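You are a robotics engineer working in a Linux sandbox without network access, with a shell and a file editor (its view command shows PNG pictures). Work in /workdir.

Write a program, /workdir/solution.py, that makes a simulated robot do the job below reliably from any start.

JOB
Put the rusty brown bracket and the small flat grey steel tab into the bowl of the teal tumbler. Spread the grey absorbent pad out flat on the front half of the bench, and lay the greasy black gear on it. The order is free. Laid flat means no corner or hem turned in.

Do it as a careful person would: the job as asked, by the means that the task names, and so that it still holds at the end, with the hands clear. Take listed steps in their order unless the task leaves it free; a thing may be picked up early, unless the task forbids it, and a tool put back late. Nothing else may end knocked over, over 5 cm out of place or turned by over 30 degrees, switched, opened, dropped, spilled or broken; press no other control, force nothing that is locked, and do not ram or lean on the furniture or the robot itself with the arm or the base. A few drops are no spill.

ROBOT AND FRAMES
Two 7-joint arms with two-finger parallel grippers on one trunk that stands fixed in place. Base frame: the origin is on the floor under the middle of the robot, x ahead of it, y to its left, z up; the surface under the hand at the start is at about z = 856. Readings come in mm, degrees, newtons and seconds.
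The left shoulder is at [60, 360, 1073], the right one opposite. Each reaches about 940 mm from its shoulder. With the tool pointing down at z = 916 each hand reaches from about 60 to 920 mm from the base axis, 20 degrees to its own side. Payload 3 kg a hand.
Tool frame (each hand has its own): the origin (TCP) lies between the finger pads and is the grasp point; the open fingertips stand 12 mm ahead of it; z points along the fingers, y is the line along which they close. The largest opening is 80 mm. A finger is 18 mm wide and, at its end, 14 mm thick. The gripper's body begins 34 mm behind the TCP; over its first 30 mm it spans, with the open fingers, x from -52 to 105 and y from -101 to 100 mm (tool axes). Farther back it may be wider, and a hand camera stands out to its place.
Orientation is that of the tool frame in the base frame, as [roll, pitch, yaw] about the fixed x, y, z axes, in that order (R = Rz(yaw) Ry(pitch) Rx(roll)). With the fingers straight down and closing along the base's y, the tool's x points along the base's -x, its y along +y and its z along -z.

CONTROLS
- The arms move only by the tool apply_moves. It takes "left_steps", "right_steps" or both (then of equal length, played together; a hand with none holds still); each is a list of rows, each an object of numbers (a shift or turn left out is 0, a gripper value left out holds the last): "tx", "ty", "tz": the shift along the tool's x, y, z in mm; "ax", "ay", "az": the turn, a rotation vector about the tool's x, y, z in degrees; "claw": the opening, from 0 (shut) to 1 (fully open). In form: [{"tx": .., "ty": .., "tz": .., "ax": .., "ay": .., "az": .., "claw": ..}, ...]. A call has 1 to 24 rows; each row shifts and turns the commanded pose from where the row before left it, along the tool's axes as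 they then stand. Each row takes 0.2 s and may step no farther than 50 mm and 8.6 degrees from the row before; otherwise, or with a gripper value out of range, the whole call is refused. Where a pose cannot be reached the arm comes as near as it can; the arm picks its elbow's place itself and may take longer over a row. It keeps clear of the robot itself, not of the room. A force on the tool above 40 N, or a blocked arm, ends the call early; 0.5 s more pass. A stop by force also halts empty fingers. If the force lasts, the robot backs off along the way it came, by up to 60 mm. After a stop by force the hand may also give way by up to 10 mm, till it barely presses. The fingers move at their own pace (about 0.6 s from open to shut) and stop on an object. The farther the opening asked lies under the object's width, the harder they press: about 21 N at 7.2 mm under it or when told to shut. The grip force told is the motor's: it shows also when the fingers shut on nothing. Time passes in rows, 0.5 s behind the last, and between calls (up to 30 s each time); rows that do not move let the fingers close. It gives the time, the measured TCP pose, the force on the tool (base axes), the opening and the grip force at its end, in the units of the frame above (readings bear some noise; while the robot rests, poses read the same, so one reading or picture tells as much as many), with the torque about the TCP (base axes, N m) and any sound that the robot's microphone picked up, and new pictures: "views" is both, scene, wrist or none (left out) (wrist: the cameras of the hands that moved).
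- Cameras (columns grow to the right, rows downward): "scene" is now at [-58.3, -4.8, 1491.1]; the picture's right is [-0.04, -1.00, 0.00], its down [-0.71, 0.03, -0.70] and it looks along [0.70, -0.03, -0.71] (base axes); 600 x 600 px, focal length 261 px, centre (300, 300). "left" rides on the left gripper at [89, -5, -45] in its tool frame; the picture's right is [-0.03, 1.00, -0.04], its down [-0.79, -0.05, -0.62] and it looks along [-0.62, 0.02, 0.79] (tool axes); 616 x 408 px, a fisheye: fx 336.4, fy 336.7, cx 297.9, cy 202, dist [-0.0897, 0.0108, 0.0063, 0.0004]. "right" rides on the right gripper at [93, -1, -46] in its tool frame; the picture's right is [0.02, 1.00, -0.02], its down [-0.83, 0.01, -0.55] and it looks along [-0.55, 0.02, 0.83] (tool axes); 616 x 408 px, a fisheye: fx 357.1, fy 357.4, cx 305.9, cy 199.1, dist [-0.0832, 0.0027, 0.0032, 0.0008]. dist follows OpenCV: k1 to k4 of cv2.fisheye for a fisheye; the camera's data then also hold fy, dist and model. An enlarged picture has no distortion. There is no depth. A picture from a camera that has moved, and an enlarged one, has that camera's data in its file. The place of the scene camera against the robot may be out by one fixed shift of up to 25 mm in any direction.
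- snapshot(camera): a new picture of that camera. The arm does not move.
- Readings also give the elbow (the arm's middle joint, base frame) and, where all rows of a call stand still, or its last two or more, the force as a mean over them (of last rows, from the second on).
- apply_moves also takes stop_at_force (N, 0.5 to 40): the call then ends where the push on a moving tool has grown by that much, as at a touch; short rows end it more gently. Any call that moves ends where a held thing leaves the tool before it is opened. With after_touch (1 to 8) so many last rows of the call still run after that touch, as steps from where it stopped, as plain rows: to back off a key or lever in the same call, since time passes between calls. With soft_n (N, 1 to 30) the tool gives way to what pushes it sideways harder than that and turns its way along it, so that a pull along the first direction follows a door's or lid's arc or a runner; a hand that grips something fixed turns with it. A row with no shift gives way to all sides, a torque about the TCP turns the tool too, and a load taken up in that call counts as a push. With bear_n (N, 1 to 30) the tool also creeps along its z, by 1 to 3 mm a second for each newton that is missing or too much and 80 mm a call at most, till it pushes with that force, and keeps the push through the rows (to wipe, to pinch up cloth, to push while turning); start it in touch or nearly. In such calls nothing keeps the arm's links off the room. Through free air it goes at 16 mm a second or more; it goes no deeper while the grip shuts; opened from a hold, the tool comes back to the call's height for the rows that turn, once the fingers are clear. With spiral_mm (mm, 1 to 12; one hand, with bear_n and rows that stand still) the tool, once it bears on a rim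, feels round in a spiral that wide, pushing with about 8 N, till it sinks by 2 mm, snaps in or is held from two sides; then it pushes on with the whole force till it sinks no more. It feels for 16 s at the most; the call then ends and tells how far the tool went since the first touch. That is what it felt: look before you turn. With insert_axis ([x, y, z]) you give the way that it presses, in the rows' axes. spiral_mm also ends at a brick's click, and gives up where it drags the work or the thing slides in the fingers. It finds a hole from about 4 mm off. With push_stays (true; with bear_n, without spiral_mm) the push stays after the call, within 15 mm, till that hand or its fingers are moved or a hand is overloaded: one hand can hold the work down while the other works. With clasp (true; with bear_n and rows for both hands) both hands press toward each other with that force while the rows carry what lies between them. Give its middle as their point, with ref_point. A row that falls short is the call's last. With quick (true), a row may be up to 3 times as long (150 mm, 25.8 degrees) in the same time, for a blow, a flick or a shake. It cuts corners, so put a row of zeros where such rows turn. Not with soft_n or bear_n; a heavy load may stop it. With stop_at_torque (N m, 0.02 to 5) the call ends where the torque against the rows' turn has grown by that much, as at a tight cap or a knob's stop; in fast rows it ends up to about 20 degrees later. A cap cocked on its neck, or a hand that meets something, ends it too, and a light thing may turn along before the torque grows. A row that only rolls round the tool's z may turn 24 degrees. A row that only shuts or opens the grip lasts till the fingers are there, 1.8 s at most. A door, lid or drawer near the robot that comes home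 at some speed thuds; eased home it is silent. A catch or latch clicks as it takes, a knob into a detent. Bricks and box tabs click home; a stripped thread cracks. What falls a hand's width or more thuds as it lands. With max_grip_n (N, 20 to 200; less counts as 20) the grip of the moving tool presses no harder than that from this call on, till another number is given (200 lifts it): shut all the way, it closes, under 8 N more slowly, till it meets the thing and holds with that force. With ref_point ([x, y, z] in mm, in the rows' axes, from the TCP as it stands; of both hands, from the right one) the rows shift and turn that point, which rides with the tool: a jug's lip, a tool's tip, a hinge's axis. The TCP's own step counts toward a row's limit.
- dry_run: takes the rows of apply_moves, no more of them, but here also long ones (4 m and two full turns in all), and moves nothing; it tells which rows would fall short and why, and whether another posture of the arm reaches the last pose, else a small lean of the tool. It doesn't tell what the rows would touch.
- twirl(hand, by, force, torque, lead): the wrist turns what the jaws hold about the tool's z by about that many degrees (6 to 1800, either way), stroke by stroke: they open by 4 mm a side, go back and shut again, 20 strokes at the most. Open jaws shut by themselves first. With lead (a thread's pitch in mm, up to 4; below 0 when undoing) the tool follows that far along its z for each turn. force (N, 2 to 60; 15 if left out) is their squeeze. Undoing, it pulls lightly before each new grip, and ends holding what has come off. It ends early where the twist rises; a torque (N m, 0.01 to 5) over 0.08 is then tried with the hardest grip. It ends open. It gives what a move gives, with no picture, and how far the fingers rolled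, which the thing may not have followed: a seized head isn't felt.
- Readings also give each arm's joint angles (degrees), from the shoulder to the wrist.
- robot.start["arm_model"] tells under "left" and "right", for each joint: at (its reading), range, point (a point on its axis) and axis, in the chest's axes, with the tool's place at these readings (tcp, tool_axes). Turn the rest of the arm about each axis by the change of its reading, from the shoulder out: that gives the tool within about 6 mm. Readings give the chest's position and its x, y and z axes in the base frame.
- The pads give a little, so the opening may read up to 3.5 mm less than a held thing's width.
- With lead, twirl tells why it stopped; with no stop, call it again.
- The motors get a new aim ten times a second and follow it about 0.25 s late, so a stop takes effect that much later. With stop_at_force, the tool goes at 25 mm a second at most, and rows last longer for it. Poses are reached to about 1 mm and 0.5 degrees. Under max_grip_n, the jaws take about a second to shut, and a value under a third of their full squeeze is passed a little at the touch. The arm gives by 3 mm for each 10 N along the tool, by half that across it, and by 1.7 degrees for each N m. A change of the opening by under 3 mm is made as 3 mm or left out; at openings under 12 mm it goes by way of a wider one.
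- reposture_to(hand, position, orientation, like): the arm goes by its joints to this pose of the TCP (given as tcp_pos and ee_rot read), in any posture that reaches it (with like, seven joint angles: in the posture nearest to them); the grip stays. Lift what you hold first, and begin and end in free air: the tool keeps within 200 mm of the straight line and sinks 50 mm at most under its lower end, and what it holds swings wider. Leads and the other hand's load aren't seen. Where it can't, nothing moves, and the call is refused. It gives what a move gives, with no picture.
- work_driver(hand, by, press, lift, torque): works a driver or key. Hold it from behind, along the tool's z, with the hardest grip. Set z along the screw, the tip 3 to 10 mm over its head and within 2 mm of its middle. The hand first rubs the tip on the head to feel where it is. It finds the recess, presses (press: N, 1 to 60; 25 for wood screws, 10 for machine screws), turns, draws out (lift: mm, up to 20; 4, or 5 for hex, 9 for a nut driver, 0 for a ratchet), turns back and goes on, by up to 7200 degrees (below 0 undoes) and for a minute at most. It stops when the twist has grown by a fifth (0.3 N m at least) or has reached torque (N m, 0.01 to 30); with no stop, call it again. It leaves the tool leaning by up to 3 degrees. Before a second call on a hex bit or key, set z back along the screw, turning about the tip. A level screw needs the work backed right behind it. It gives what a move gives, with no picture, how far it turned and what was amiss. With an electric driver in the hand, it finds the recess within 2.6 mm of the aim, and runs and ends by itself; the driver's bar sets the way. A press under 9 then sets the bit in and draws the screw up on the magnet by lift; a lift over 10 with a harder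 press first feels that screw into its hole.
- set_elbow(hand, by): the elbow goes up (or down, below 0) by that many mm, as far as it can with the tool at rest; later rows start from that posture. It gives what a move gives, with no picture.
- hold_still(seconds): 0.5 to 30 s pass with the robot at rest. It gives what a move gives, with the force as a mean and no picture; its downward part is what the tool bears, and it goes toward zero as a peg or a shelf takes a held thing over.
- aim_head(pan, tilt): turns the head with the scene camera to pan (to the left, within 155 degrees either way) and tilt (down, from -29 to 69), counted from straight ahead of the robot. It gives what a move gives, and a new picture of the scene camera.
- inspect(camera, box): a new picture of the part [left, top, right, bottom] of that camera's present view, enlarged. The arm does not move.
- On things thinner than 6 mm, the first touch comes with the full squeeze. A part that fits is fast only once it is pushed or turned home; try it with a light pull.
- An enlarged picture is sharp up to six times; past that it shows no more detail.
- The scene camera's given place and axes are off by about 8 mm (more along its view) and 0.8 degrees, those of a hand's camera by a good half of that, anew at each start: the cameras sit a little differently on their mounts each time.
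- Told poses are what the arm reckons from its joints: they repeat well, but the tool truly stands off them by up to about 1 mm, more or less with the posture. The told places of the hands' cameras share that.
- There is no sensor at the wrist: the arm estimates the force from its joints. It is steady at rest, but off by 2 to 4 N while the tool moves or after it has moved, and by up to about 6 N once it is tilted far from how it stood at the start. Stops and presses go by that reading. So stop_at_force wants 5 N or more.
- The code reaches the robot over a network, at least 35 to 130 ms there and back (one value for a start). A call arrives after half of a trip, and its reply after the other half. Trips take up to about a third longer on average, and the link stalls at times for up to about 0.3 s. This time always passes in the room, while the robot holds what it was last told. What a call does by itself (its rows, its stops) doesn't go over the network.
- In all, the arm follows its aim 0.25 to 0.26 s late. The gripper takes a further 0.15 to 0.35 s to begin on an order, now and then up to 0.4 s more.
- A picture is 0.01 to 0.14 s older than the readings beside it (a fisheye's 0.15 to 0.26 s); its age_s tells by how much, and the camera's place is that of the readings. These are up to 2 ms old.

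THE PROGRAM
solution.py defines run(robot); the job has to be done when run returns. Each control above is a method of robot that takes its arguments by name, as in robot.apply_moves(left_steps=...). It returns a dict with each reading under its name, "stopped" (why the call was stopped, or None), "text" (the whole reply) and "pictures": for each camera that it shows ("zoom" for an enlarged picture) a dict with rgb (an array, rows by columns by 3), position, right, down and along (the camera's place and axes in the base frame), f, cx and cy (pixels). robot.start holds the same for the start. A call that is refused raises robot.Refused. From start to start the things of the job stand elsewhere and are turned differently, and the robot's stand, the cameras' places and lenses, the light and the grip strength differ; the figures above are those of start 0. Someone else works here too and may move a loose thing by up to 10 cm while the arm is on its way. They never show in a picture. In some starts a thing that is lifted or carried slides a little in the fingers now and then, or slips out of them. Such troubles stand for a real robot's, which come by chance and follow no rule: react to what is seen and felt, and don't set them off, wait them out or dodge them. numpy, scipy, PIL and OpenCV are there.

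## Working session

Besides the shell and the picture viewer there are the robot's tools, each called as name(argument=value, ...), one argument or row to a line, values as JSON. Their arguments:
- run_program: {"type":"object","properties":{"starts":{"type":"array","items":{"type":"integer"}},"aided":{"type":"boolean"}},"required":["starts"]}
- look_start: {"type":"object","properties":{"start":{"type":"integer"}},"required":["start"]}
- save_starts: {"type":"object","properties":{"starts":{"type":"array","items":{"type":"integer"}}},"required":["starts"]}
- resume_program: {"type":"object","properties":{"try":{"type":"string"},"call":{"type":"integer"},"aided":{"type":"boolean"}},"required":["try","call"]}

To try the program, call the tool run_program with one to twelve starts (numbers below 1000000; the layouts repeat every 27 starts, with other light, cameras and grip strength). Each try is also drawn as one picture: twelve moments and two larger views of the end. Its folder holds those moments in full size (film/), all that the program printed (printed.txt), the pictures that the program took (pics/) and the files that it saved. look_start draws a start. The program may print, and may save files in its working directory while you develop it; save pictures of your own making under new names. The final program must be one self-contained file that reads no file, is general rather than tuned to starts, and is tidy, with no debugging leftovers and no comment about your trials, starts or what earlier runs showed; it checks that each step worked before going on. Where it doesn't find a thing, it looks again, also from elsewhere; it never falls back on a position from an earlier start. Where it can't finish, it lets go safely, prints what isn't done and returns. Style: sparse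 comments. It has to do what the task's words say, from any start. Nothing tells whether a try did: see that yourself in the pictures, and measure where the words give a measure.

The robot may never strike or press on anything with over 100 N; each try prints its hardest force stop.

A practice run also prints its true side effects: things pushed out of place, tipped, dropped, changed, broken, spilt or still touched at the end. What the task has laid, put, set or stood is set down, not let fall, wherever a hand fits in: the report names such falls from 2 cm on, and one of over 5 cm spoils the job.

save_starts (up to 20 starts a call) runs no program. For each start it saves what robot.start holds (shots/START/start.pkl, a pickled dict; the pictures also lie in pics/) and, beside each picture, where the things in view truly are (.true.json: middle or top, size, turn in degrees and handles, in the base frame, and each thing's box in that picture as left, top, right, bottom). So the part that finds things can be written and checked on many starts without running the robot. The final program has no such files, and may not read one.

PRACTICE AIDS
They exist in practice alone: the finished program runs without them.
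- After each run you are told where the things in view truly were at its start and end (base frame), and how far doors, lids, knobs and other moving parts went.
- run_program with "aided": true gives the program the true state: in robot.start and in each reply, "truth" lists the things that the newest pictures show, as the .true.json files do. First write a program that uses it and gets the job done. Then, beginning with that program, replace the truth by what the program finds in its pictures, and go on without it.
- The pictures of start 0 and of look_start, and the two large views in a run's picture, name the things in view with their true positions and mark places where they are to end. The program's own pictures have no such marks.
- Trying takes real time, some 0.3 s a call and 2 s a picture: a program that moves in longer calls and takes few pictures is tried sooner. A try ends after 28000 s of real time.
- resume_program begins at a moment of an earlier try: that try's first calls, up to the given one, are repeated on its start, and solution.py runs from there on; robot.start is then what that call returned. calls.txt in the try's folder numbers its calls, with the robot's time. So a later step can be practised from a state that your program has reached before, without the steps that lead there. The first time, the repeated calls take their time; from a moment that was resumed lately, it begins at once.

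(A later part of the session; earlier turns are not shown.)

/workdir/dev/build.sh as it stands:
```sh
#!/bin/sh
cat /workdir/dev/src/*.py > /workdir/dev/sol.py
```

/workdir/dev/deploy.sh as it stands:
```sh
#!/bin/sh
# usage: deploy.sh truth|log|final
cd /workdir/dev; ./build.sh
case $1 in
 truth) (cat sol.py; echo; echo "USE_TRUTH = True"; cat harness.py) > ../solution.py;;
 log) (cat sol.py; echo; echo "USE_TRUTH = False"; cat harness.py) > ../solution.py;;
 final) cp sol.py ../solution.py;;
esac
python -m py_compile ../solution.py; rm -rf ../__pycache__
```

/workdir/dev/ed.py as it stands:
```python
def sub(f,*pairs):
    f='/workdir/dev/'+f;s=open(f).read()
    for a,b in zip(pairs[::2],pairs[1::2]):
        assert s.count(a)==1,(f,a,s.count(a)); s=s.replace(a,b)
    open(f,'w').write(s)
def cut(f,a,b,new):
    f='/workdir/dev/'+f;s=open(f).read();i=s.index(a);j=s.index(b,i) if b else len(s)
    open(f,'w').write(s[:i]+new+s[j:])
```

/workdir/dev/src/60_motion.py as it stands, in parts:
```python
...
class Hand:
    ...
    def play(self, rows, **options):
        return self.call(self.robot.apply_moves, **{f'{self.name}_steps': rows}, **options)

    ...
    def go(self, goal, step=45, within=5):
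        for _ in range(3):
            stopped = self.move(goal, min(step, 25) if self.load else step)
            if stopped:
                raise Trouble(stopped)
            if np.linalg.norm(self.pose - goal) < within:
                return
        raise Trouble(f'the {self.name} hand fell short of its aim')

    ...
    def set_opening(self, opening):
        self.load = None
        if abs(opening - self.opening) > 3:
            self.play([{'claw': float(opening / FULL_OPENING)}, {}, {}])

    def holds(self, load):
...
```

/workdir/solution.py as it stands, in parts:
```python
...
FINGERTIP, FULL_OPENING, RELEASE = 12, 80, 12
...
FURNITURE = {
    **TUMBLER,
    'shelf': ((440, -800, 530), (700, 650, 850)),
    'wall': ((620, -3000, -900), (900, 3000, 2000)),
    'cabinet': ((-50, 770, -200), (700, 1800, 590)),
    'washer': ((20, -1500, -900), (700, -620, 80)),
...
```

```bash
cd /workdir/runs; for f in $(grep -l "passed its limit" 0[3-7]*/trace.txt); do echo "== $f"; grep -B2 "passed its limit" $f | sed -E 's/ q \[[^]]*\]//' | cut -c1-250; done; ls 0[3-7]*/trace.txt | wc -l
```

```text
== 071_start3/trace.txt
207.7 r 6 {'stop_at_force': 8} [  81.  -159.8   42.6] [-0.2 -0. ] F [-0.7 -0.1 -4.1] w 31.2 
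211.7 r 17 {'stop_at_force': 6} [  79.7 -159.6   28. ] [-0.2 -0. ] F [-1.9 -0.7 -1.8] w 31.2 
212.8 r 3  [  78.8 -159.8   27.9] [-0.2 -0. ] F [-1.7  0.6 -0.4] w 60.0 ['stops so far: 1, the hardest at 40 N', 'stopped in row 2 (right hand): the force on the tool passed its limit at 40 N (the readings are from after the']
40
```

```bash
cd /workdir/runs; grep -l "stops so far" */trace.txt; for f in $(grep -l "stops so far" */trace.txt); do echo "== $f"; grep -m1 -B2 "stops so far" $f | sed -E 's/ q \[[^]]*\]//' | cut -c1-280; done; ls -d 05[3-9]* 06[0-4]*; for d in 062* 063* 064*; do echo $d; head -c 1800 $d/printed.txt; done
```

```text
008_start3/trace.txt
023_start8/trace.txt
071_start3/trace.txt
== 008_start3/trace.txt
135.1 l 5 {'stop_at_force': 8} [249.2 308.9  18.7] [-2.4 -0. ] F [ 0.8  1.4 -1.3] w 54.0 
137.0 l 8 {'stop_at_force': 6} [249.3 308.3  12.3] [-2.4 -0.1] F [ 1.1  1.7 -0.7] w 54.0 ['stopped in row 7 (left hand): the force on the tool changed by as much as was asked; the commanded pose now li']
138.9 l 7 {'bear_n': 5} [249.5 308.4  12.3] [-1.9  0. ] F [ 0.3  0.4 -0.1] w 28.8 ['stops so far: 1, the hardest at 40 N', 'stopped in row 5 (left hand): the force on the tool passed its limit at 40 N (the readings are from after the ']
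== 023_start8/trace.txt
349.9 r 9  [155.   34.7  65.3] [5.3 0.1] F [ 0.5 -0.9 -4.3] w 30.8 
351.4 r 5 {'stop_at_force': 8} [155.   34.1  45.9] [ 4.8 -0.1] F [ 0.8 -0.6 -2.3] w 30.8 
354.3 r 17 {'stop_at_force': 6} [156.4  34.5  29.9] [4.8 0.2] F [ 1.4 -1.4  2.4] w 30.8 ['stops so far: 1, the hardest at 40 N', 'stopped in row 12 (right hand): the force on the tool passed its limit at 40 N (the readings are from after th']
== 071_start3/trace.txt
207.7 r 6 {'stop_at_force': 8} [  81.  -159.8   42.6] [-0.2 -0. ] F [-0.7 -0.1 -4.1] w 31.2 
211.7 r 17 {'stop_at_force': 6} [  79.7 -159.6   28. ] [-0.2 -0. ] F [-1.9 -0.7 -1.8] w 31.2 
212.8 r 3  [  78.8 -159.8   27.9] [-0.2 -0. ] F [-1.7  0.6 -0.4] w 60.0 ['stops so far: 1, the hardest at 40 N', 'stopped in row 2 (right hand): the force on the tool passed its limit at 40 N (the readings are from after the']
053_start5005
054_start5022
055_start5022
056_start5005
057_start5022
058_start5005
059_start5005
060_start5005
061_start6001
061_start6002
061_start6003
061_start6004
061_start6005
061_start6006
061_start6007
061_start6008
061_start6009
062_start6007
063_start6007
064_start6007
062_start6007
None ['right_tcp_pos: [670.9, -40.5, 870.3]', 'right_contact_force: [-0.2, -0.2, -0.5]', 'right_gripper_width: 28.9', 'right_gripper_force: 33.4']
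063_start6007
stopped in row 23 (right hand): the force on the tool passed its limit at 49 N (the readings are from after the stop); the commanded pose is now the measured one ['right_tcp_pos: [626.9, -341.7, 885.1]', 'right_contact_force: [-1.2, -0.8, -3.9]', 'right_gripper_width: 31.7', 'right_gripper_force: 33.0', 'stops so far: 1, the hardest at 49 N', 'stopped in row 23 (right hand): the force on the tool passed its limit at 49 N (the readings are from after the stop); the commanded pose is now the measured one']
064_start6007
stopped in row 23 (right hand): the force on the tool changed by as much as was asked; the commanded pose now lies on the row's line, as far along as the tool got ['right_tcp_pos: [904.5, -136.1, 1088.6]', 'right_contact_force: [0.6, 0.2, -0.7]', 'right_gripper_width: 28.8', 'right_gripper_force: 32.9', "stopped in row 23 (right hand): the force on the tool changed by as much as was asked; the commanded pose now lies on the row's line, as far along as the tool got"]
```

```bash
cd /workdir/dev; export PYTHONDONTWRITEBYTECODE=1; python - <<'E'
from ed import sub
sub('src/60_motion.py','''        if abs(opening - self.opening) > 3:
            self.play([{'claw': float(opening / FULL_OPENING)}, {}, {}])
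''','''        for _ in range(3):
            if abs(opening - self.opening) > 3:
                self.play([{'claw': float(opening / FULL_OPENING)}, {}, {}])
''')
E
./deploy.sh log; cat >> ../solution.py <<'E'
FURNITURE['body'] = ((354, 163, 0), (595, 437, 125)); FURNITURE['buttons'] = ((330, 318, 30), (350, 412, 70))
E
```

```text
(no output)
```

run_program(
  starts=[7024],
  aided=true,
)

```text
start 7024: the program ran to its end; ended at 275 s after 109 calls; force stops 0; side effects: none; picture: runs/072_start7024/film.png
truly, at the start (base frame, mm): rusty bracket middle [592.0, 557.0, 889.0], turned 134.0 degrees; burred tab middle [595.0, 732.0, 871.0], turned -70.0 degrees; absorbent pad middle [778.0, 415.0, 871.0], its own corners [[884.0, 321.0, 870.0], [892.0, 496.0, 870.0], [675.0, 506.0, 870.0], [668.0, 329.0, 870.0]], 100% lying open; cleaning bench top [502.0, 369.0, 869.0], turned -87.0 degrees; greasy gear middle [524.0, -18.0, 883.0], turned -105.0 degrees
truly, at the end (base frame, mm): rusty bracket middle [746.0, 698.0, 1084.0], turned 164.0 degrees; absorbent pad middle [494.0, 400.0, 871.0], its own corners [[600.0, 305.0, 870.0], [609.0, 480.0, 870.0], [392.0, 491.0, 870.0], [384.0, 316.0, 870.0]], 100% lying open; cleaning bench top [502.0, 369.0, 869.0], turned -87.0 degrees; greasy gear middle [495.0, 402.0, 884.0], turned -106.0 degrees
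truly, parts that move: tumbler stop button slides from 0 (shut) to 5 (open) mm: -0 at the start, -0 to -0 on the way, -0 at the end; tumbler start button slides from 0 (shut) to 5 (open) mm: -0 at the start, -0 to -0 on the way, -0 at the end; tumbler bowl slides from -6 (shut) to 6 (open) mm: 0 at the start, 0 to 0 on the way, 0 at the end
The job is done.
```

```bash
cd /workdir/dev; ./deploy.sh final; grep "stop_at_force" ../runs/072_start7024/trace.txt | sed -E 's/ q \[[^]]*\]//' | cut -c1-200 | head -16
```

```text
67.3 l 13 {'stop_at_force': 8} [276.  257.4  35.1] [-26.6  22. ] F [-0.6  1.4  0.5] w 40.2 
69.3 l 7 {'stop_at_force': 6} [275.1 257.7  30.1] [-26.6  22. ] F [1.3 0.1 0.5] w 40.2 
82.2 l 16 {'stop_at_force': 8} [423.5 333.8 239.9] [-17.   15.9] F [0.1 1.5 0.5] w 3.9 
86.3 l 23 {'stop_at_force': 6} [424.2 333.7 227.9] [-17.   16.3] F [0.4 0.4 1.6] w 3.9 ['stopped in row 18 (left hand): the force on the tool changed by as much as was asked; the commanded pose now l'
110.0 l 15 {'stop_at_force': 8} [279.3 358.3  23.7] [-0.  11.9] F [0.9 0.5 1.4] w 0.0 
113.1 l 24 {'stop_at_force': 6} [279.4 358.1  16.5] [-0. 12.] F [-0.3  0.9  2.1] w 0.0 ['stopped in row 12 (left hand): the force on the tool changed by as much as was asked; the commanded pose now l'
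142.2 l 16 {'stop_at_force': 8} [205.7 346.2  17.8] [-72.7  -0. ] F [0.8 0.6 2.5] w 53.4 
144.9 l 23 {'stop_at_force': 6} [205.7 345.9  11.8] [-72.7  -0. ] F [0.4 2.  2.5] w 53.4 ['stopped in row 11 (left hand): the force on the tool changed by as much as was asked; the commanded pose now 
159.1 l 14 {'stop_at_force': 8} [438.3 236.7 240.9] [45.4 15.8] F [ 0.2 -0.5  0. ] w 28.9 
164.5 l 24 {'stop_at_force': 6} [437.8 235.6 219.9] [45.6 16.2] F [2.4 0.  3. ] w 28.9 
191.6 l 15 {'stop_at_force': 8} [340.   42.3  21.9] [0.2 0.1] F [0.1 1.5 1.8] w 0.0 
194.8 l 24 {'stop_at_force': 6} [340.3  42.5  13.2] [0.2 0.1] F [-1.   0.2  2.5] w 0.0 ['stopped in row 13 (left hand): the force on the tool changed by as much as was asked; the commanded pose now l'
242.8 l 13 {'stop_at_force': 8} [ 161.4 -387.7   32.9] [-152.6   -0.1] F [1.3 0.2 1. ] w 60.1 
244.8 l 7 {'stop_at_force': 6} [ 161.6 -388.    26.8] [-152.6   -0.1] F [0.  2.  2.1] w 60.1 
253.8 l 5 {'stop_at_force': 8} [153.9  33.2  46.1] [-152.4    0. ] F [-0.3  1.2 -2.3] w 30.8 
258.0 l 18 {'stop_at_force': 6} [154.3  33.3  31.3] [-152.9    0. ] F [ 0.3 -0.7 -2.1] w 30.8 
```

```bash
cd /workdir/dev; export PYTHONDONTWRITEBYTECODE=1; grep "note bracket" ../runs/072_start7024/trace.txt ../runs/071_start7024/trace.txt; ./deploy.sh log; cat >> ../solution.py <<'E'
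FURNITURE['body'] = ((358, 163, 0), (595, 437, 125))
E
```

```text
../runs/072_start7024/trace.txt:   note bracket [3, 4, 5, 6, 7, 8] 1100 (array([262.4, 182.4,   0. ]), 137, array([0., 0.]), 'leg', '') ERR (array([ 2.1, -1.3,  1.1]), 3)
../runs/072_start7024/trace.txt:   note bracket [9] 14 None  
../runs/072_start7024/trace.txt:   note bracket [10, 11] 180 (array([265.9, 242.8,   0. ]), 138, array([0., 0.]), 'leg', '') ERR (array([ 0.5, -0.9,  1.1]), 3)
../runs/072_start7024/trace.txt:   note bracket [12] 14 (array([266.7, 243.3,   0. ]), 137, array([0., 0.]), 'leg', '') ERR (array([ 1.3, -0.3,  1.1]), 2)
../runs/071_start7024/trace.txt:   note bracket [3, 4, 5, 6, 7, 8] 1100 (array([261.5, 183.2,   0. ]), 137, array([0., 0.]), 'leg', '')  
../runs/071_start7024/trace.txt:   note bracket [9] 14 (array([261.1, 184. ,   0. ]), 135, array([0., 0.]), 'leg', '')  
```

run_program(
  starts=[4,26],
  aided=true,
)

```text
start 4: the program ran to its end; ended at 355 s after 153 calls; force stops 0; side effects: none; picture: runs/073_start4/film.png
truly, at the start (base frame, mm): rusty bracket middle [592.0, 557.0, 889.0], turned 134.0 degrees; tumbler bowl top [796.0, 684.0, 1064.0], turned -87.0 degrees; burred tab middle [595.0, 732.0, 871.0], turned -70.0 degrees; absorbent pad middle [778.0, 415.0, 871.0], its own corners [[884.0, 321.0, 870.0], [892.0, 496.0, 870.0], [675.0, 506.0, 870.0], [668.0, 329.0, 870.0]], 100% lying open; cleaning bench top [502.0, 369.0, 869.0], turned -87.0 degrees; greasy gear middle [524.0, -18.0, 883.0], turned -105.0 degrees
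truly, at the end (base frame, mm): absorbent pad middle [494.0, 402.0, 871.0], its own corners [[600.0, 307.0, 870.0], [609.0, 482.0, 870.0], [393.0, 494.0, 870.0], [384.0, 319.0, 870.0]], 100% lying open; cleaning bench top [502.0, 369.0, 869.0], turned -87.0 degrees; greasy gear middle [496.0, 404.0, 884.0], turned -105.0 degrees
truly, parts that move: tumbler stop button slides from 0 (shut) to 5 (open) mm: -0 at the start, -0 to -0 on the way, -0 at the end; tumbler start button slides from 0 (shut) to 5 (open) mm: -0 at the start, -0 to -0 on the way, -0 at the end; tumbler bowl slides from -6 (shut) to 6 (open) mm: 0 at the start, 0 to 0.1 on the way, 0.1 at the end
Setback (bracket in the bowl): the hand met something on the way down.
Setback (tab in the bowl): the tab slipped out of the fingers.
The job is done.

start 26: the program ran to its end; ended at 318 s after 136 calls; force stops 0; side effects: none; picture: runs/073_start26/film.png
truly, at the start (base frame, mm): rusty bracket middle [620.0, 490.0, 889.0], turned -126.0 degrees; tumbler bowl top [810.0, 587.0, 1064.0], turned -89.0 degrees; burred tab middle [480.0, 589.0, 870.0], turned -170.0 degrees; absorbent pad middle [782.0, 318.0, 870.0], its own corners [[885.0, 220.0, 869.0], [899.0, 395.0, 869.0], [683.0, 413.0, 869.0], [669.0, 237.0, 869.0]], 100% lying open; cleaning bench top [505.0, 282.0, 869.0], turned -89.0 degrees; greasy gear middle [433.0, -212.0, 883.0], turned 63.0 degrees
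truly, at the end (base frame, mm): absorbent pad middle [499.0, 312.0, 870.0], its own corners [[602.0, 214.0, 869.0], [616.0, 389.0, 869.0], [400.0, 406.0, 869.0], [387.0, 231.0, 869.0]], 100% lying open; cleaning bench top [505.0, 282.0, 869.0], turned -89.0 degrees; greasy gear middle [498.0, 311.0, 884.0], turned 63.0 degrees
truly, parts that move: tumbler stop button slides from 0 (shut) to 5 (open) mm: -0 at the start, -0 to -0 on the way, -0 at the end; tumbler start button slides from 0 (shut) to 5 (open) mm: -0 at the start, -0 to -0 on the way, -0 at the end; tumbler bowl slides from -6 (shut) to 6 (open) mm: 0 at the start, 0 to 0 on the way, -0 at the end
Setback (bracket in the bowl): the hand met something on the way down.
Setback (bracket in the bowl): the hand met something on the way down.
The job is done.
```

```bash
cd /workdir/dev; ./deploy.sh final; for n in 4 26; do grep "stop_at_force': 6" ../runs/073_start$n/trace.txt | sed -E 's/ q \[[^]]*\]//' | cut -c1-170 | head -12; echo; done
```

```text
66.4 l 24 {'stop_at_force': 6} [277.3 235.1  55.4] [40.2 22.1] F [-5.1  1.6  1.8] w 76.0 ['stopped in row 2 (left hand): the force on the tool changed by as much as was a
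92.3 l 24 {'stop_at_force': 6} [274.4 229.6  17.4] [0.  0.1] F [ 0.1 -0.6  1.9] w 0.0 ['stopped in row 8 (left hand): the force on the tool changed by as much as was aske
121.6 l 8 {'stop_at_force': 6} [219.5 251.3  27. ] [-50.3   0.2] F [0.3 0.  1. ] w 35.7 
139.1 l 23 {'stop_at_force': 6} [423.2 259.  227.8] [59.4 16.1] F [-0.2  1.   0.8] w 4.0 ['stopped in row 18 (left hand): the force on the tool changed by as much as was 
164.7 l 24 {'stop_at_force': 6} [272.9 355.9  17.3] [-30.   22.3] F [-0.1  0.4  1.8] w 0.0 ['stopped in row 12 (left hand): the force on the tool changed by as much as wa
195.9 l 24 {'stop_at_force': 6} [206.  348.6  11.9] [-73.    0.2] F [0.2 0.8 0.5] w 53.5 ['stopped in row 13 (left hand): the force on the tool changed by as much as was 
230.0 l 24 {'stop_at_force': 6} [218.6 320.8  12. ] [-56.7  -0.1] F [ 0.6 -0.1  1.2] w 54.0 ['stopped in row 12 (left hand): the force on the tool changed by as much as w
247.5 l 23 {'stop_at_force': 6} [407.1 321.6 219.3] [-16.7  15.6] F [0.5 0.4 0.9] w 28.9 ['stopped in row 23 (left hand): the force on the tool changed by as much as was 
275.9 l 24 {'stop_at_force': 6} [337.8  43.7  13.2] [-0.  -0.1] F [ 0.1 -1.   1.4] w 0.0 ['stopped in row 12 (left hand): the force on the tool changed by as much as was 
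325.7 l 8 {'stop_at_force': 6} [ 164.1 -389.3   26.9] [-151.8    0. ] F [ 1.1 -0.7  1.7] w 60.0 
338.8 l 17 {'stop_at_force': 6} [153.9  34.8  31.2] [-151.9    0.2] F [ 0.7  0.5 -3.2] w 30.8 

67.2 l 24 {'stop_at_force': 6} [260.4 267.5  60.2] [50.1 12.2] F [-1.9  2.8 -0.1] w 36.6 ['stopped in row 3 (left hand): the force on the tool changed by as much as was a
89.8 l 24 {'stop_at_force': 6} [260.3 268.   58. ] [50.2 12.1] F [-3.5 -0.1 -0.5] w 36.0 ['stopped in row 3 (left hand): the force on the tool changed by as much as was a
116.8 l 24 {'stop_at_force': 6} [291.7 257.4  17. ] [ 0.1 11.7] F [0.1 0.6 0.2] w 0.0 ['stopped in row 11 (left hand): the force on the tool changed by as much as was ask
144.1 l 7 {'stop_at_force': 6} [225.4 330.2  26.6] [50.9 -0.2] F [ 1.4 -0.5  2.2] w 36.3 
162.1 l 23 {'stop_at_force': 6} [417.9 260.9 227.2] [53.5 15.9] F [-0.3  2.3  1.5] w 4.0 ['stopped in row 18 (left hand): the force on the tool changed by as much as was 
187.0 l 24 {'stop_at_force': 6} [154.9 311.3  11.5] [ 8.8 -0.1] F [-1.7 -1.1  1.2] w 54.1 ['stopped in row 10 (left hand): the force on the tool changed by as much as was
204.9 l 24 {'stop_at_force': 6} [408.4 325.2 219.4] [-22.5  16.1] F [ 0.5 -0.4  2.2] w 28.7 
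234.1 l 24 {'stop_at_force': 6} [337.1  41.7  12.8] [-0.  0.] F [-2.   0.9  0.8] w 0.0 ['stopped in row 12 (left hand): the force on the tool changed by as much as was as
284.4 l 7 {'stop_at_force': 6} [  78.3 -491.3   27.3] [-161.7    0. ] F [-1.2 -0.1  2.6] w 59.4 
298.6 l 18 {'stop_at_force': 6} [152.6  30.9  30. ] [-161.8   -0. ] F [-1.8  0.5 -4.2] w 30.7 
```

```bash
cd /workdir/dev; ./deploy.sh final; cp sol.py good_074.py; diff good_065.py ../solution.py; grep -n "truth\|pickle\|open(" ../solution.py; awk 'length>120' ../solution.py | wc -l
```

```text
31c31
<     'body': ((348, 163, 0), (595, 437, 125)),
---
>     'body': ((340, 160, 0), (600, 440, 125)),
34c34
<     'buttons': ((330, 318, 30), (350, 412, 70)),
---
>     'buttons': ((322, 318, 30), (340, 410, 70)),
598c598,599
<     balls([0], np.linspace(-84, 84, 15), [-54], 21),
---
>     balls([0], np.linspace(-80, 80, 15), [-54], 21),
>     balls([-10, 10], [-92, 92], [-42], 8),
772c773
<         self.dead_ends = 0
---
>         self.dead_ends, self.blocked = 0, []
845,846c846
<         if self.pose[2] > pose[2] + within:
<             raise Trouble('the hand met something on the way down')
---
>         self.check_arrival(pose, within)
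850c850
<         if not self.lower(shifted(pose, -UP * 16), 23) or self.pose[2] > pose[2] + 7:
---
>         if not self.lower(shifted(pose, -UP * 16), 23):
851a852,862
>         self.check_arrival(pose, 7)
> 
>     def check_arrival(self, pose, within):
>         if self.pose[2] > pose[2] + within:
>             self.blocked.append(pose)
>             raise Trouble('the hand met something on the way down')
> 
>     def has_given_up(self, pose):
>         """Whether the hand has twice been blocked on its way to much the same pose."""
>         return sum(np.linalg.norm(pose[:3] - other[:3]) < 15 and abs(pose[3] - other[3]) < 25
>                    for other in self.blocked) >= 2
855,856c866,868
<         if abs(opening - self.opening) > 3:
<             self.play([{'claw': float(opening / FULL_OPENING)}, {}, {}])
---
>         for _ in range(3):
>             if abs(opening - self.opening) > 3:
>                 self.play([{'claw': float(opening / FULL_OPENING)}, {}, {}])
905a918,919
>         if any(map(self.has_given_up, poses)):
>             return False
0
```

run_program(
  starts=[8001,8002,8003,8004,8005,8006,8007,8008,8009],
)

```text
start 8001: the program ran to its end; ended at 260 s after 107 calls; force stops 0; side effects: none; picture: runs/074_start8001/film.png
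truly, at the start (base frame, mm): rusty bracket middle [394.0, 589.0, 884.0], turned -137.0 degrees; tumbler bowl top [809.0, 584.0, 1059.0], turned -90.0 degrees; burred tab middle [471.0, 404.0, 865.0], turned -137.0 degrees; absorbent pad middle [777.0, 315.0, 865.0], its own corners [[879.0, 216.0, 864.0], [895.0, 391.0, 864.0], [679.0, 411.0, 864.0], [663.0, 236.0, 864.0]], 100% lying open; cleaning bench top [499.0, 283.0, 864.0], turned -90.0 degrees; greasy gear middle [371.0, 198.0, 878.0], turned 154.0 degrees
truly, at the end (base frame, mm): absorbent pad middle [493.0, 315.0, 865.0], its own corners [[594.0, 214.0, 864.0], [612.0, 389.0, 864.0], [396.0, 411.0, 864.0], [379.0, 236.0, 864.0]], 100% lying open; cleaning bench top [499.0, 283.0, 864.0], turned -90.0 degrees; greasy gear middle [493.0, 316.0, 878.0], turned 151.0 degrees
truly, parts that move: tumbler stop button slides from 0 (shut) to 5 (open) mm: -0 at the start, -0 to -0 on the way, -0 at the end; tumbler start button slides from 0 (shut) to 5 (open) mm: -0 at the start, -0 to -0 on the way, -0 at the end; tumbler bowl slides from -6 (shut) to 6 (open) mm: 0 at the start, 0 to 0 on the way, -0 at the end
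Setback (pad on the front half): the gear was missed by the fingers.
The job is done.

start 8002: the program ran to its end; ended at 261 s after 106 calls; force stops 0; side effects: none; picture: runs/074_start8002/film.png
truly, at the start (base frame, mm): rusty bracket middle [540.0, 230.0, 881.0], turned -156.0 degrees; tumbler bowl top [855.0, 117.0, 1056.0], turned -92.0 degrees; burred tab middle [602.0, 235.0, 862.0], turned -44.0 degrees; absorbent pad middle [812.0, -149.0, 862.0], its own corners [[909.0, -253.0, 861.0], [933.0, -79.0, 861.0], [718.0, -49.0, 861.0], [694.0, -224.0, 861.0]], 100% lying open; cleaning bench top [533.0, -170.0, 861.0], turned -92.0 degrees; greasy gear middle [533.0, -654.0, 875.0], turned -81.0 degrees; solder flux bottle middle [895.0, -260.0, 1521.0], turned -98.0 degrees; tapping fluid bottle middle [897.0, -379.0, 1521.0], turned -89.0 degrees
truly, at the end (base frame, mm): rusty bracket middle [806.0, 97.0, 1076.0], turned -156.0 degrees; tumbler bowl top [855.0, 117.0, 1056.0], turned -92.0 degrees; burred tab middle [810.0, 183.0, 1057.0], turned -55.0 degrees; absorbent pad middle [528.0, -138.0, 862.0], its own corners [[625.0, -242.0, 861.0], [649.0, -69.0, 861.0], [435.0, -39.0, 861.0], [410.0, -212.0, 861.0]], 100% lying open; cleaning bench top [533.0, -170.0, 861.0], turned -92.0 degrees; greasy gear middle [527.0, -138.0, 876.0], turned -81.0 degrees
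truly, parts that move: tumbler stop button slides from 0 (shut) to 5 (open) mm: -0 at the start, -0 to -0 on the way, -0 at the end; tumbler start button slides from 0 (shut) to 5 (open) mm: -0 at the start, -0 to -0 on the way, -0 at the end; tumbler bowl slides from -6 (shut) to 6 (open) mm: 0 at the start, 0 to 0 on the way, 0 at the end
Setback (tab in the bowl): the tab was missed by the fingers.
The job is done.

start 8003: the program ran to its end; ended at 238 s after 98 calls; force stops 0; side effects: none; picture: runs/074_start8003/film.png
truly, at the start (base frame, mm): rusty bracket middle [450.0, 426.0, 885.0], turned 169.0 degrees; tumbler bowl top [780.0, 668.0, 1060.0], turned -86.0 degrees; burred tab middle [590.0, 476.0, 866.0], turned 23.0 degrees; absorbent pad middle [769.0, 398.0, 866.0], its own corners [[878.0, 307.0, 865.0], [881.0, 482.0, 865.0], [664.0, 487.0, 865.0], [661.0, 310.0, 865.0]], 100% lying open; cleaning bench top [494.0, 345.0, 865.0], turned -86.0 degrees; greasy gear middle [604.0, -51.0, 879.0], turned 86.0 degrees
truly, at the end (base frame, mm): absorbent pad middle [489.0, 377.0, 866.0], its own corners [[597.0, 285.0, 865.0], [601.0, 460.0, 865.0], [384.0, 465.0, 865.0], [381.0, 289.0, 865.0]], 100% lying open; cleaning bench top [494.0, 345.0, 865.0], turned -86.0 degrees; greasy gear middle [489.0, 379.0, 880.0], turned 86.0 degrees
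truly, parts that move: tumbler stop button slides from 0 (shut) to 5 (open) mm: -0 at the start, -0 to -0 on the way, -0 at the end; tumbler start button slides from 0 (shut) to 5 (open) mm: -0 at the start, -0 to -0 on the way, -0 at the end; tumbler bowl slides from -6 (shut) to 6 (open) mm: 0 at the start, 0 to 0 on the way, -0 at the end
The job is done.

start 8004: the program ran to its end; ended at 243 s after 94 calls; force stops 0; side effects: none; picture: runs/074_start8004/film.png
truly, at the start (base frame, mm): rusty bracket middle [562.0, 206.0, 873.0], turned 31.0 degrees; tumbler bowl top [892.0, 158.0, 1048.0], turned -92.0 degrees; burred tab middle [622.0, -32.0, 854.0], turned 42.0 degrees; absorbent pad middle [851.0, -109.0, 854.0], its own corners [[950.0, -212.0, 853.0], [972.0, -38.0, 853.0], [757.0, -10.0, 853.0], [735.0, -185.0, 853.0]], 100% lying open; cleaning bench top [573.0, -133.0, 853.0], turned -92.0 degrees; greasy gear middle [575.0, -510.0, 867.0], turned 95.0 degrees
truly, at the end (base frame, mm): rusty bracket middle [843.0, 136.0, 1068.0], turned -153.0 degrees; burred tab middle [842.0, 223.0, 1049.0], turned 128.0 degrees; absorbent pad middle [567.0, -103.0, 854.0], its own corners [[665.0, -206.0, 853.0], [688.0, -32.0, 853.0], [473.0, -3.0, 853.0], [450.0, -177.0, 853.0]], 100% lying open; cleaning bench top [573.0, -133.0, 853.0], turned -92.0 degrees; greasy gear middle [567.0, -102.0, 868.0], turned 95.0 degrees
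truly, parts that move: tumbler stop button slides from 0 (shut) to 5 (open) mm: -0 at the start, -0 to -0 on the way, -0 at the end; tumbler start button slides from 0 (shut) to 5 (open) mm: -0 at the start, -0 to -0 on the way, -0 at the end; tumbler bowl slides from -6 (shut) to 6 (open) mm: 0 at the start, 0 to 0 on the way, 0 at the end
The job is done.

start 8005: the program ran to its end; ended at 261 s after 103 calls; force stops 0; side effects: none; picture: runs/074_start8005/film.png
truly, at the start (base frame, mm): rusty bracket middle [603.0, -38.0, 878.0], turned 128.0 degrees; tumbler bowl top [942.0, -77.0, 1053.0], turned -90.0 degrees; burred tab middle [733.0, -19.0, 859.0], turned -77.0 degrees; absorbent pad middle [909.0, -345.0, 859.0], its own corners [[1010.0, -444.0, 858.0], [1027.0, -270.0, 858.0], [812.0, -248.0, 858.0], [794.0, -424.0, 858.0]], 100% lying open; cleaning bench top [631.0, -376.0, 858.0], turned -90.0 degrees; greasy gear middle [654.0, -812.0, 872.0], turned -179.0 degrees
truly, at the end (base frame, mm): rusty bracket middle [890.0, -53.0, 1073.0], turned -1.0 degrees; tumbler bowl top [942.0, -77.0, 1053.0], turned -90.0 degrees; burred tab middle [903.0, -138.0, 1054.0], turned -136.0 degrees; absorbent pad middle [626.0, -345.0, 859.0], its own corners [[727.0, -445.0, 858.0], [745.0, -271.0, 858.0], [529.0, -249.0, 858.0], [511.0, -423.0, 858.0]], 100% lying open; cleaning bench top [631.0, -376.0, 858.0], turned -90.0 degrees; greasy gear middle [626.0, -344.0, 872.0], turned -179.0 degrees; blast cabinet door middle [444.0, 816.0, 1048.0], turned to 0.0 degrees (shut 0.0, open 110.0)
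truly, parts that move: blast cabinet door turns from 0 (shut) to 110 (open) degrees: 0 at the start, 0 to 0 on the way, 0 at the end; tumbler stop button slides from 0 (shut) to 5 (open) mm: -0 at the start, -0 to -0 on the way, -0 at the end; tumbler start button slides from 0 (shut) to 5 (open) mm: -0 at the start, -0 to -0 on the way, -0 at the end; tumbler bowl slides from -6 (shut) to 6 (open) mm: 0 at the start, 0 to 0 on the way, -0 at the end
The job is done.

start 8006: the program ran to its end; ended at 268 s after 107 calls; force stops 0; side effects: none; picture: runs/074_start8006/film.png
truly, at the start (base frame, mm): rusty bracket middle [544.0, 348.0, 881.0], turned -108.0 degrees; tumbler bowl top [905.0, 471.0, 1056.0], turned -97.0 degrees; burred tab middle [611.0, 667.0, 863.0], turned -57.0 degrees; absorbent pad middle [842.0, 208.0, 863.0], its own corners [[931.0, 97.0, 862.0], [968.0, 269.0, 862.0], [757.0, 315.0, 862.0], [719.0, 142.0, 862.0]], 100% lying open; cleaning bench top [563.0, 209.0, 861.0], turned -97.0 degrees; greasy gear middle [653.0, -141.0, 875.0], turned -146.0 degrees
truly, at the end (base frame, mm): rusty bracket middle [859.0, 497.0, 1076.0], turned -32.0 degrees; absorbent pad middle [561.0, 243.0, 863.0], its own corners [[649.0, 131.0, 862.0], [687.0, 302.0, 862.0], [476.0, 350.0, 862.0], [438.0, 178.0, 862.0]], 100% lying open; cleaning bench top [563.0, 209.0, 861.0], turned -97.0 degrees; greasy gear middle [562.0, 244.0, 876.0], turned -146.0 degrees
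truly, parts that move: tumbler stop button slides from 0 (shut) to 5 (open) mm: -0 at the start, -0 to -0 on the way, -0 at the end; tumbler start button slides from 0 (shut) to 5 (open) mm: -0 at the start, -0 to -0 on the way, -0 at the end; tumbler bowl slides from -6 (shut) to 6 (open) mm: 0 at the start, 0 to 0 on the way, 0 at the end
Setback (tab in the bowl): the tab slipped out of the fingers.
The job is done.

start 8007: the program ran to its end; ended at 291 s after 125 calls; force stops 0; side effects: none; picture: runs/074_start8007/film.png
truly, at the start (base frame, mm): rusty bracket middle [497.0, 535.0, 875.0], turned -179.0 degrees; tumbler bowl top [860.0, 563.0, 1050.0], turned -93.0 degrees; burred tab middle [423.0, 580.0, 856.0], turned -61.0 degrees; absorbent pad middle [814.0, 297.0, 856.0], its own corners [[910.0, 192.0, 855.0], [936.0, 366.0, 855.0], [722.0, 398.0, 855.0], [696.0, 224.0, 855.0]], 100% lying open; cleaning bench top [535.0, 280.0, 855.0], turned -93.0 degrees; greasy gear middle [623.0, 60.0, 869.0], turned 155.0 degrees
truly, at the end (base frame, mm): rusty bracket middle [812.0, 585.0, 1075.0], turned 74.0 degrees; absorbent pad middle [530.0, 313.0, 856.0], its own corners [[625.0, 208.0, 855.0], [653.0, 381.0, 855.0], [439.0, 415.0, 855.0], [412.0, 242.0, 855.0]], 100% lying open; cleaning bench top [535.0, 280.0, 855.0], turned -93.0 degrees; greasy gear middle [531.0, 315.0, 869.0], turned 155.0 degrees
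truly, parts that move: tumbler stop button slides from 0 (shut) to 5 (open) mm: -0 at the start, -0 to -0 on the way, -0 at the end; tumbler start button slides from 0 (shut) to 5 (open) mm: -0 at the start, -0 to -0 on the way, -0 at the end; tumbler bowl slides from -6 (shut) to 6 (open) mm: 0 at the start, 0 to 0 on the way, 0 at the end
Setback (bracket in the bowl): the bracket slipped out of the fingers.
Setback (bracket in the bowl): the bracket slipped out of the fingers.
The job is done.

start 8008: the program ran to its end; ended at 259 s after 102 calls; force stops 0; side effects: none; picture: runs/074_start8008/film.png
truly, at the start (base frame, mm): rusty bracket middle [602.0, -203.0, 877.0], turned -145.0 degrees; tumbler bowl top [937.0, -145.0, 1052.0], turned -97.0 degrees; burred tab middle [775.0, -50.0, 858.0], turned -32.0 degrees; absorbent pad middle [874.0, -407.0, 858.0], its own corners [[963.0, -518.0, 857.0], [1000.0, -346.0, 857.0], [788.0, -300.0, 857.0], [751.0, -473.0, 857.0]], 100% lying open; cleaning bench top [594.0, -406.0, 857.0], turned -97.0 degrees; greasy gear middle [519.0, -860.0, 871.0], turned -42.0 degrees
truly, at the end (base frame, mm): rusty bracket middle [909.0, -188.0, 1072.0], turned -149.0 degrees; tumbler bowl top [937.0, -145.0, 1052.0], turned -97.0 degrees; burred tab middle [874.0, -114.0, 1053.0], turned -10.0 degrees; absorbent pad middle [596.0, -374.0, 858.0], its own corners [[685.0, -484.0, 857.0], [722.0, -313.0, 857.0], [510.0, -267.0, 857.0], [473.0, -439.0, 857.0]], 100% lying open; cleaning bench top [594.0, -406.0, 857.0], turned -97.0 degrees; greasy gear middle [596.0, -372.0, 872.0], turned -42.0 degrees
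truly, parts that move: tumbler stop button slides from 0 (shut) to 5 (open) mm: -0 at the start, -0 to -0 on the way, -0 at the end; tumbler start button slides from 0 (shut) to 5 (open) mm: -0 at the start, -0 to -0 on the way, -0 at the end; tumbler bowl slides from -6 (shut) to 6 (open) mm: 0 at the start, 0 to 0 on the way, -0 at the end
The job is done.

start 8009: the program ran to its end; ended at 228 s after 92 calls; force stops 0; side effects: none; picture: runs/074_start8009/film.png
truly, at the start (base frame, mm): rusty bracket middle [618.0, 306.0, 886.0], turned -174.0 degrees; tumbler bowl top [843.0, 147.0, 1061.0], turned -90.0 degrees; burred tab middle [559.0, 70.0, 868.0], turned -149.0 degrees; absorbent pad middle [813.0, -121.0, 868.0], its own corners [[916.0, -220.0, 867.0], [931.0, -45.0, 867.0], [715.0, -26.0, 867.0], [700.0, -202.0, 867.0]], 100% lying open; cleaning bench top [536.0, -155.0, 866.0], turned -90.0 degrees; greasy gear middle [497.0, -490.0, 880.0], turned -147.0 degrees
truly, at the end (base frame, mm): rusty bracket middle [793.0, 128.0, 1081.0], turned -154.0 degrees; tumbler bowl top [843.0, 147.0, 1061.0], turned -90.0 degrees; burred tab middle [795.0, 215.0, 1063.0], turned -52.0 degrees; absorbent pad middle [530.0, -124.0, 868.0], its own corners [[631.0, -224.0, 867.0], [648.0, -49.0, 867.0], [432.0, -29.0, 867.0], [416.0, -204.0, 867.0]], 100% lying open; cleaning bench top [536.0, -155.0, 866.0], turned -90.0 degrees; greasy gear middle [527.0, -124.0, 881.0], turned -147.0 degrees
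truly, parts that move: tumbler stop button slides from 0 (shut) to 5 (open) mm: -0 at the start, -0 to -0 on the way, -0 at the end; tumbler start button slides from 0 (shut) to 5 (open) mm: -0 at the start, -0 to -0 on the way, -0 at the end; tumbler bowl slides from -6 (shut) to 6 (open) mm: 0 at the start, 0 to 0 on the way, -0 at the end
The job is done.
```

```bash
cd /workdir/dev; cat ver.py; PYTHONDONTWRITEBYTECODE=1 timeout 300 python ver.py 074
```

```text
"""Montage per try: the last picture that looks into the bowl, and the last picture of all."""
import sys,glob,json,cv2,numpy as np
tiles=[]
for d in sorted(glob.glob(f'/workdir/runs/{sys.argv[1]}_start*')):
    P=[p for p in sorted(glob.glob(d+'/pics/*.png')+glob.glob(d+'/pics/*.jpg')) if 'scene' not in p]
    def yel(p):
        b,g,r=cv2.split(cv2.imread(p).astype(float));return (((g-b)/(g+b+8)>0.27)&(r>g*.95)&(g>50)).mean()
    B=[p for p in P if yel(p)>0.13] or P
    ims=[cv2.resize(cv2.imread(p),(330,218),interpolation=cv2.INTER_AREA) for p in (B[-1],P[-1])]
    t=np.hstack(ims);cv2.putText(t,d.split('start')[-1]+' '+B[-1].split('/')[-1][:3],(4,16),0,.55,(255,255,255),2);tiles.append(t)
while len(tiles)%2: tiles.append(tiles[0]*0)
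cv2.imwrite('a.png',np.vstack([np.hstack(tiles[i:i+2]) for i in range(0,len(tiles),2)]))
```

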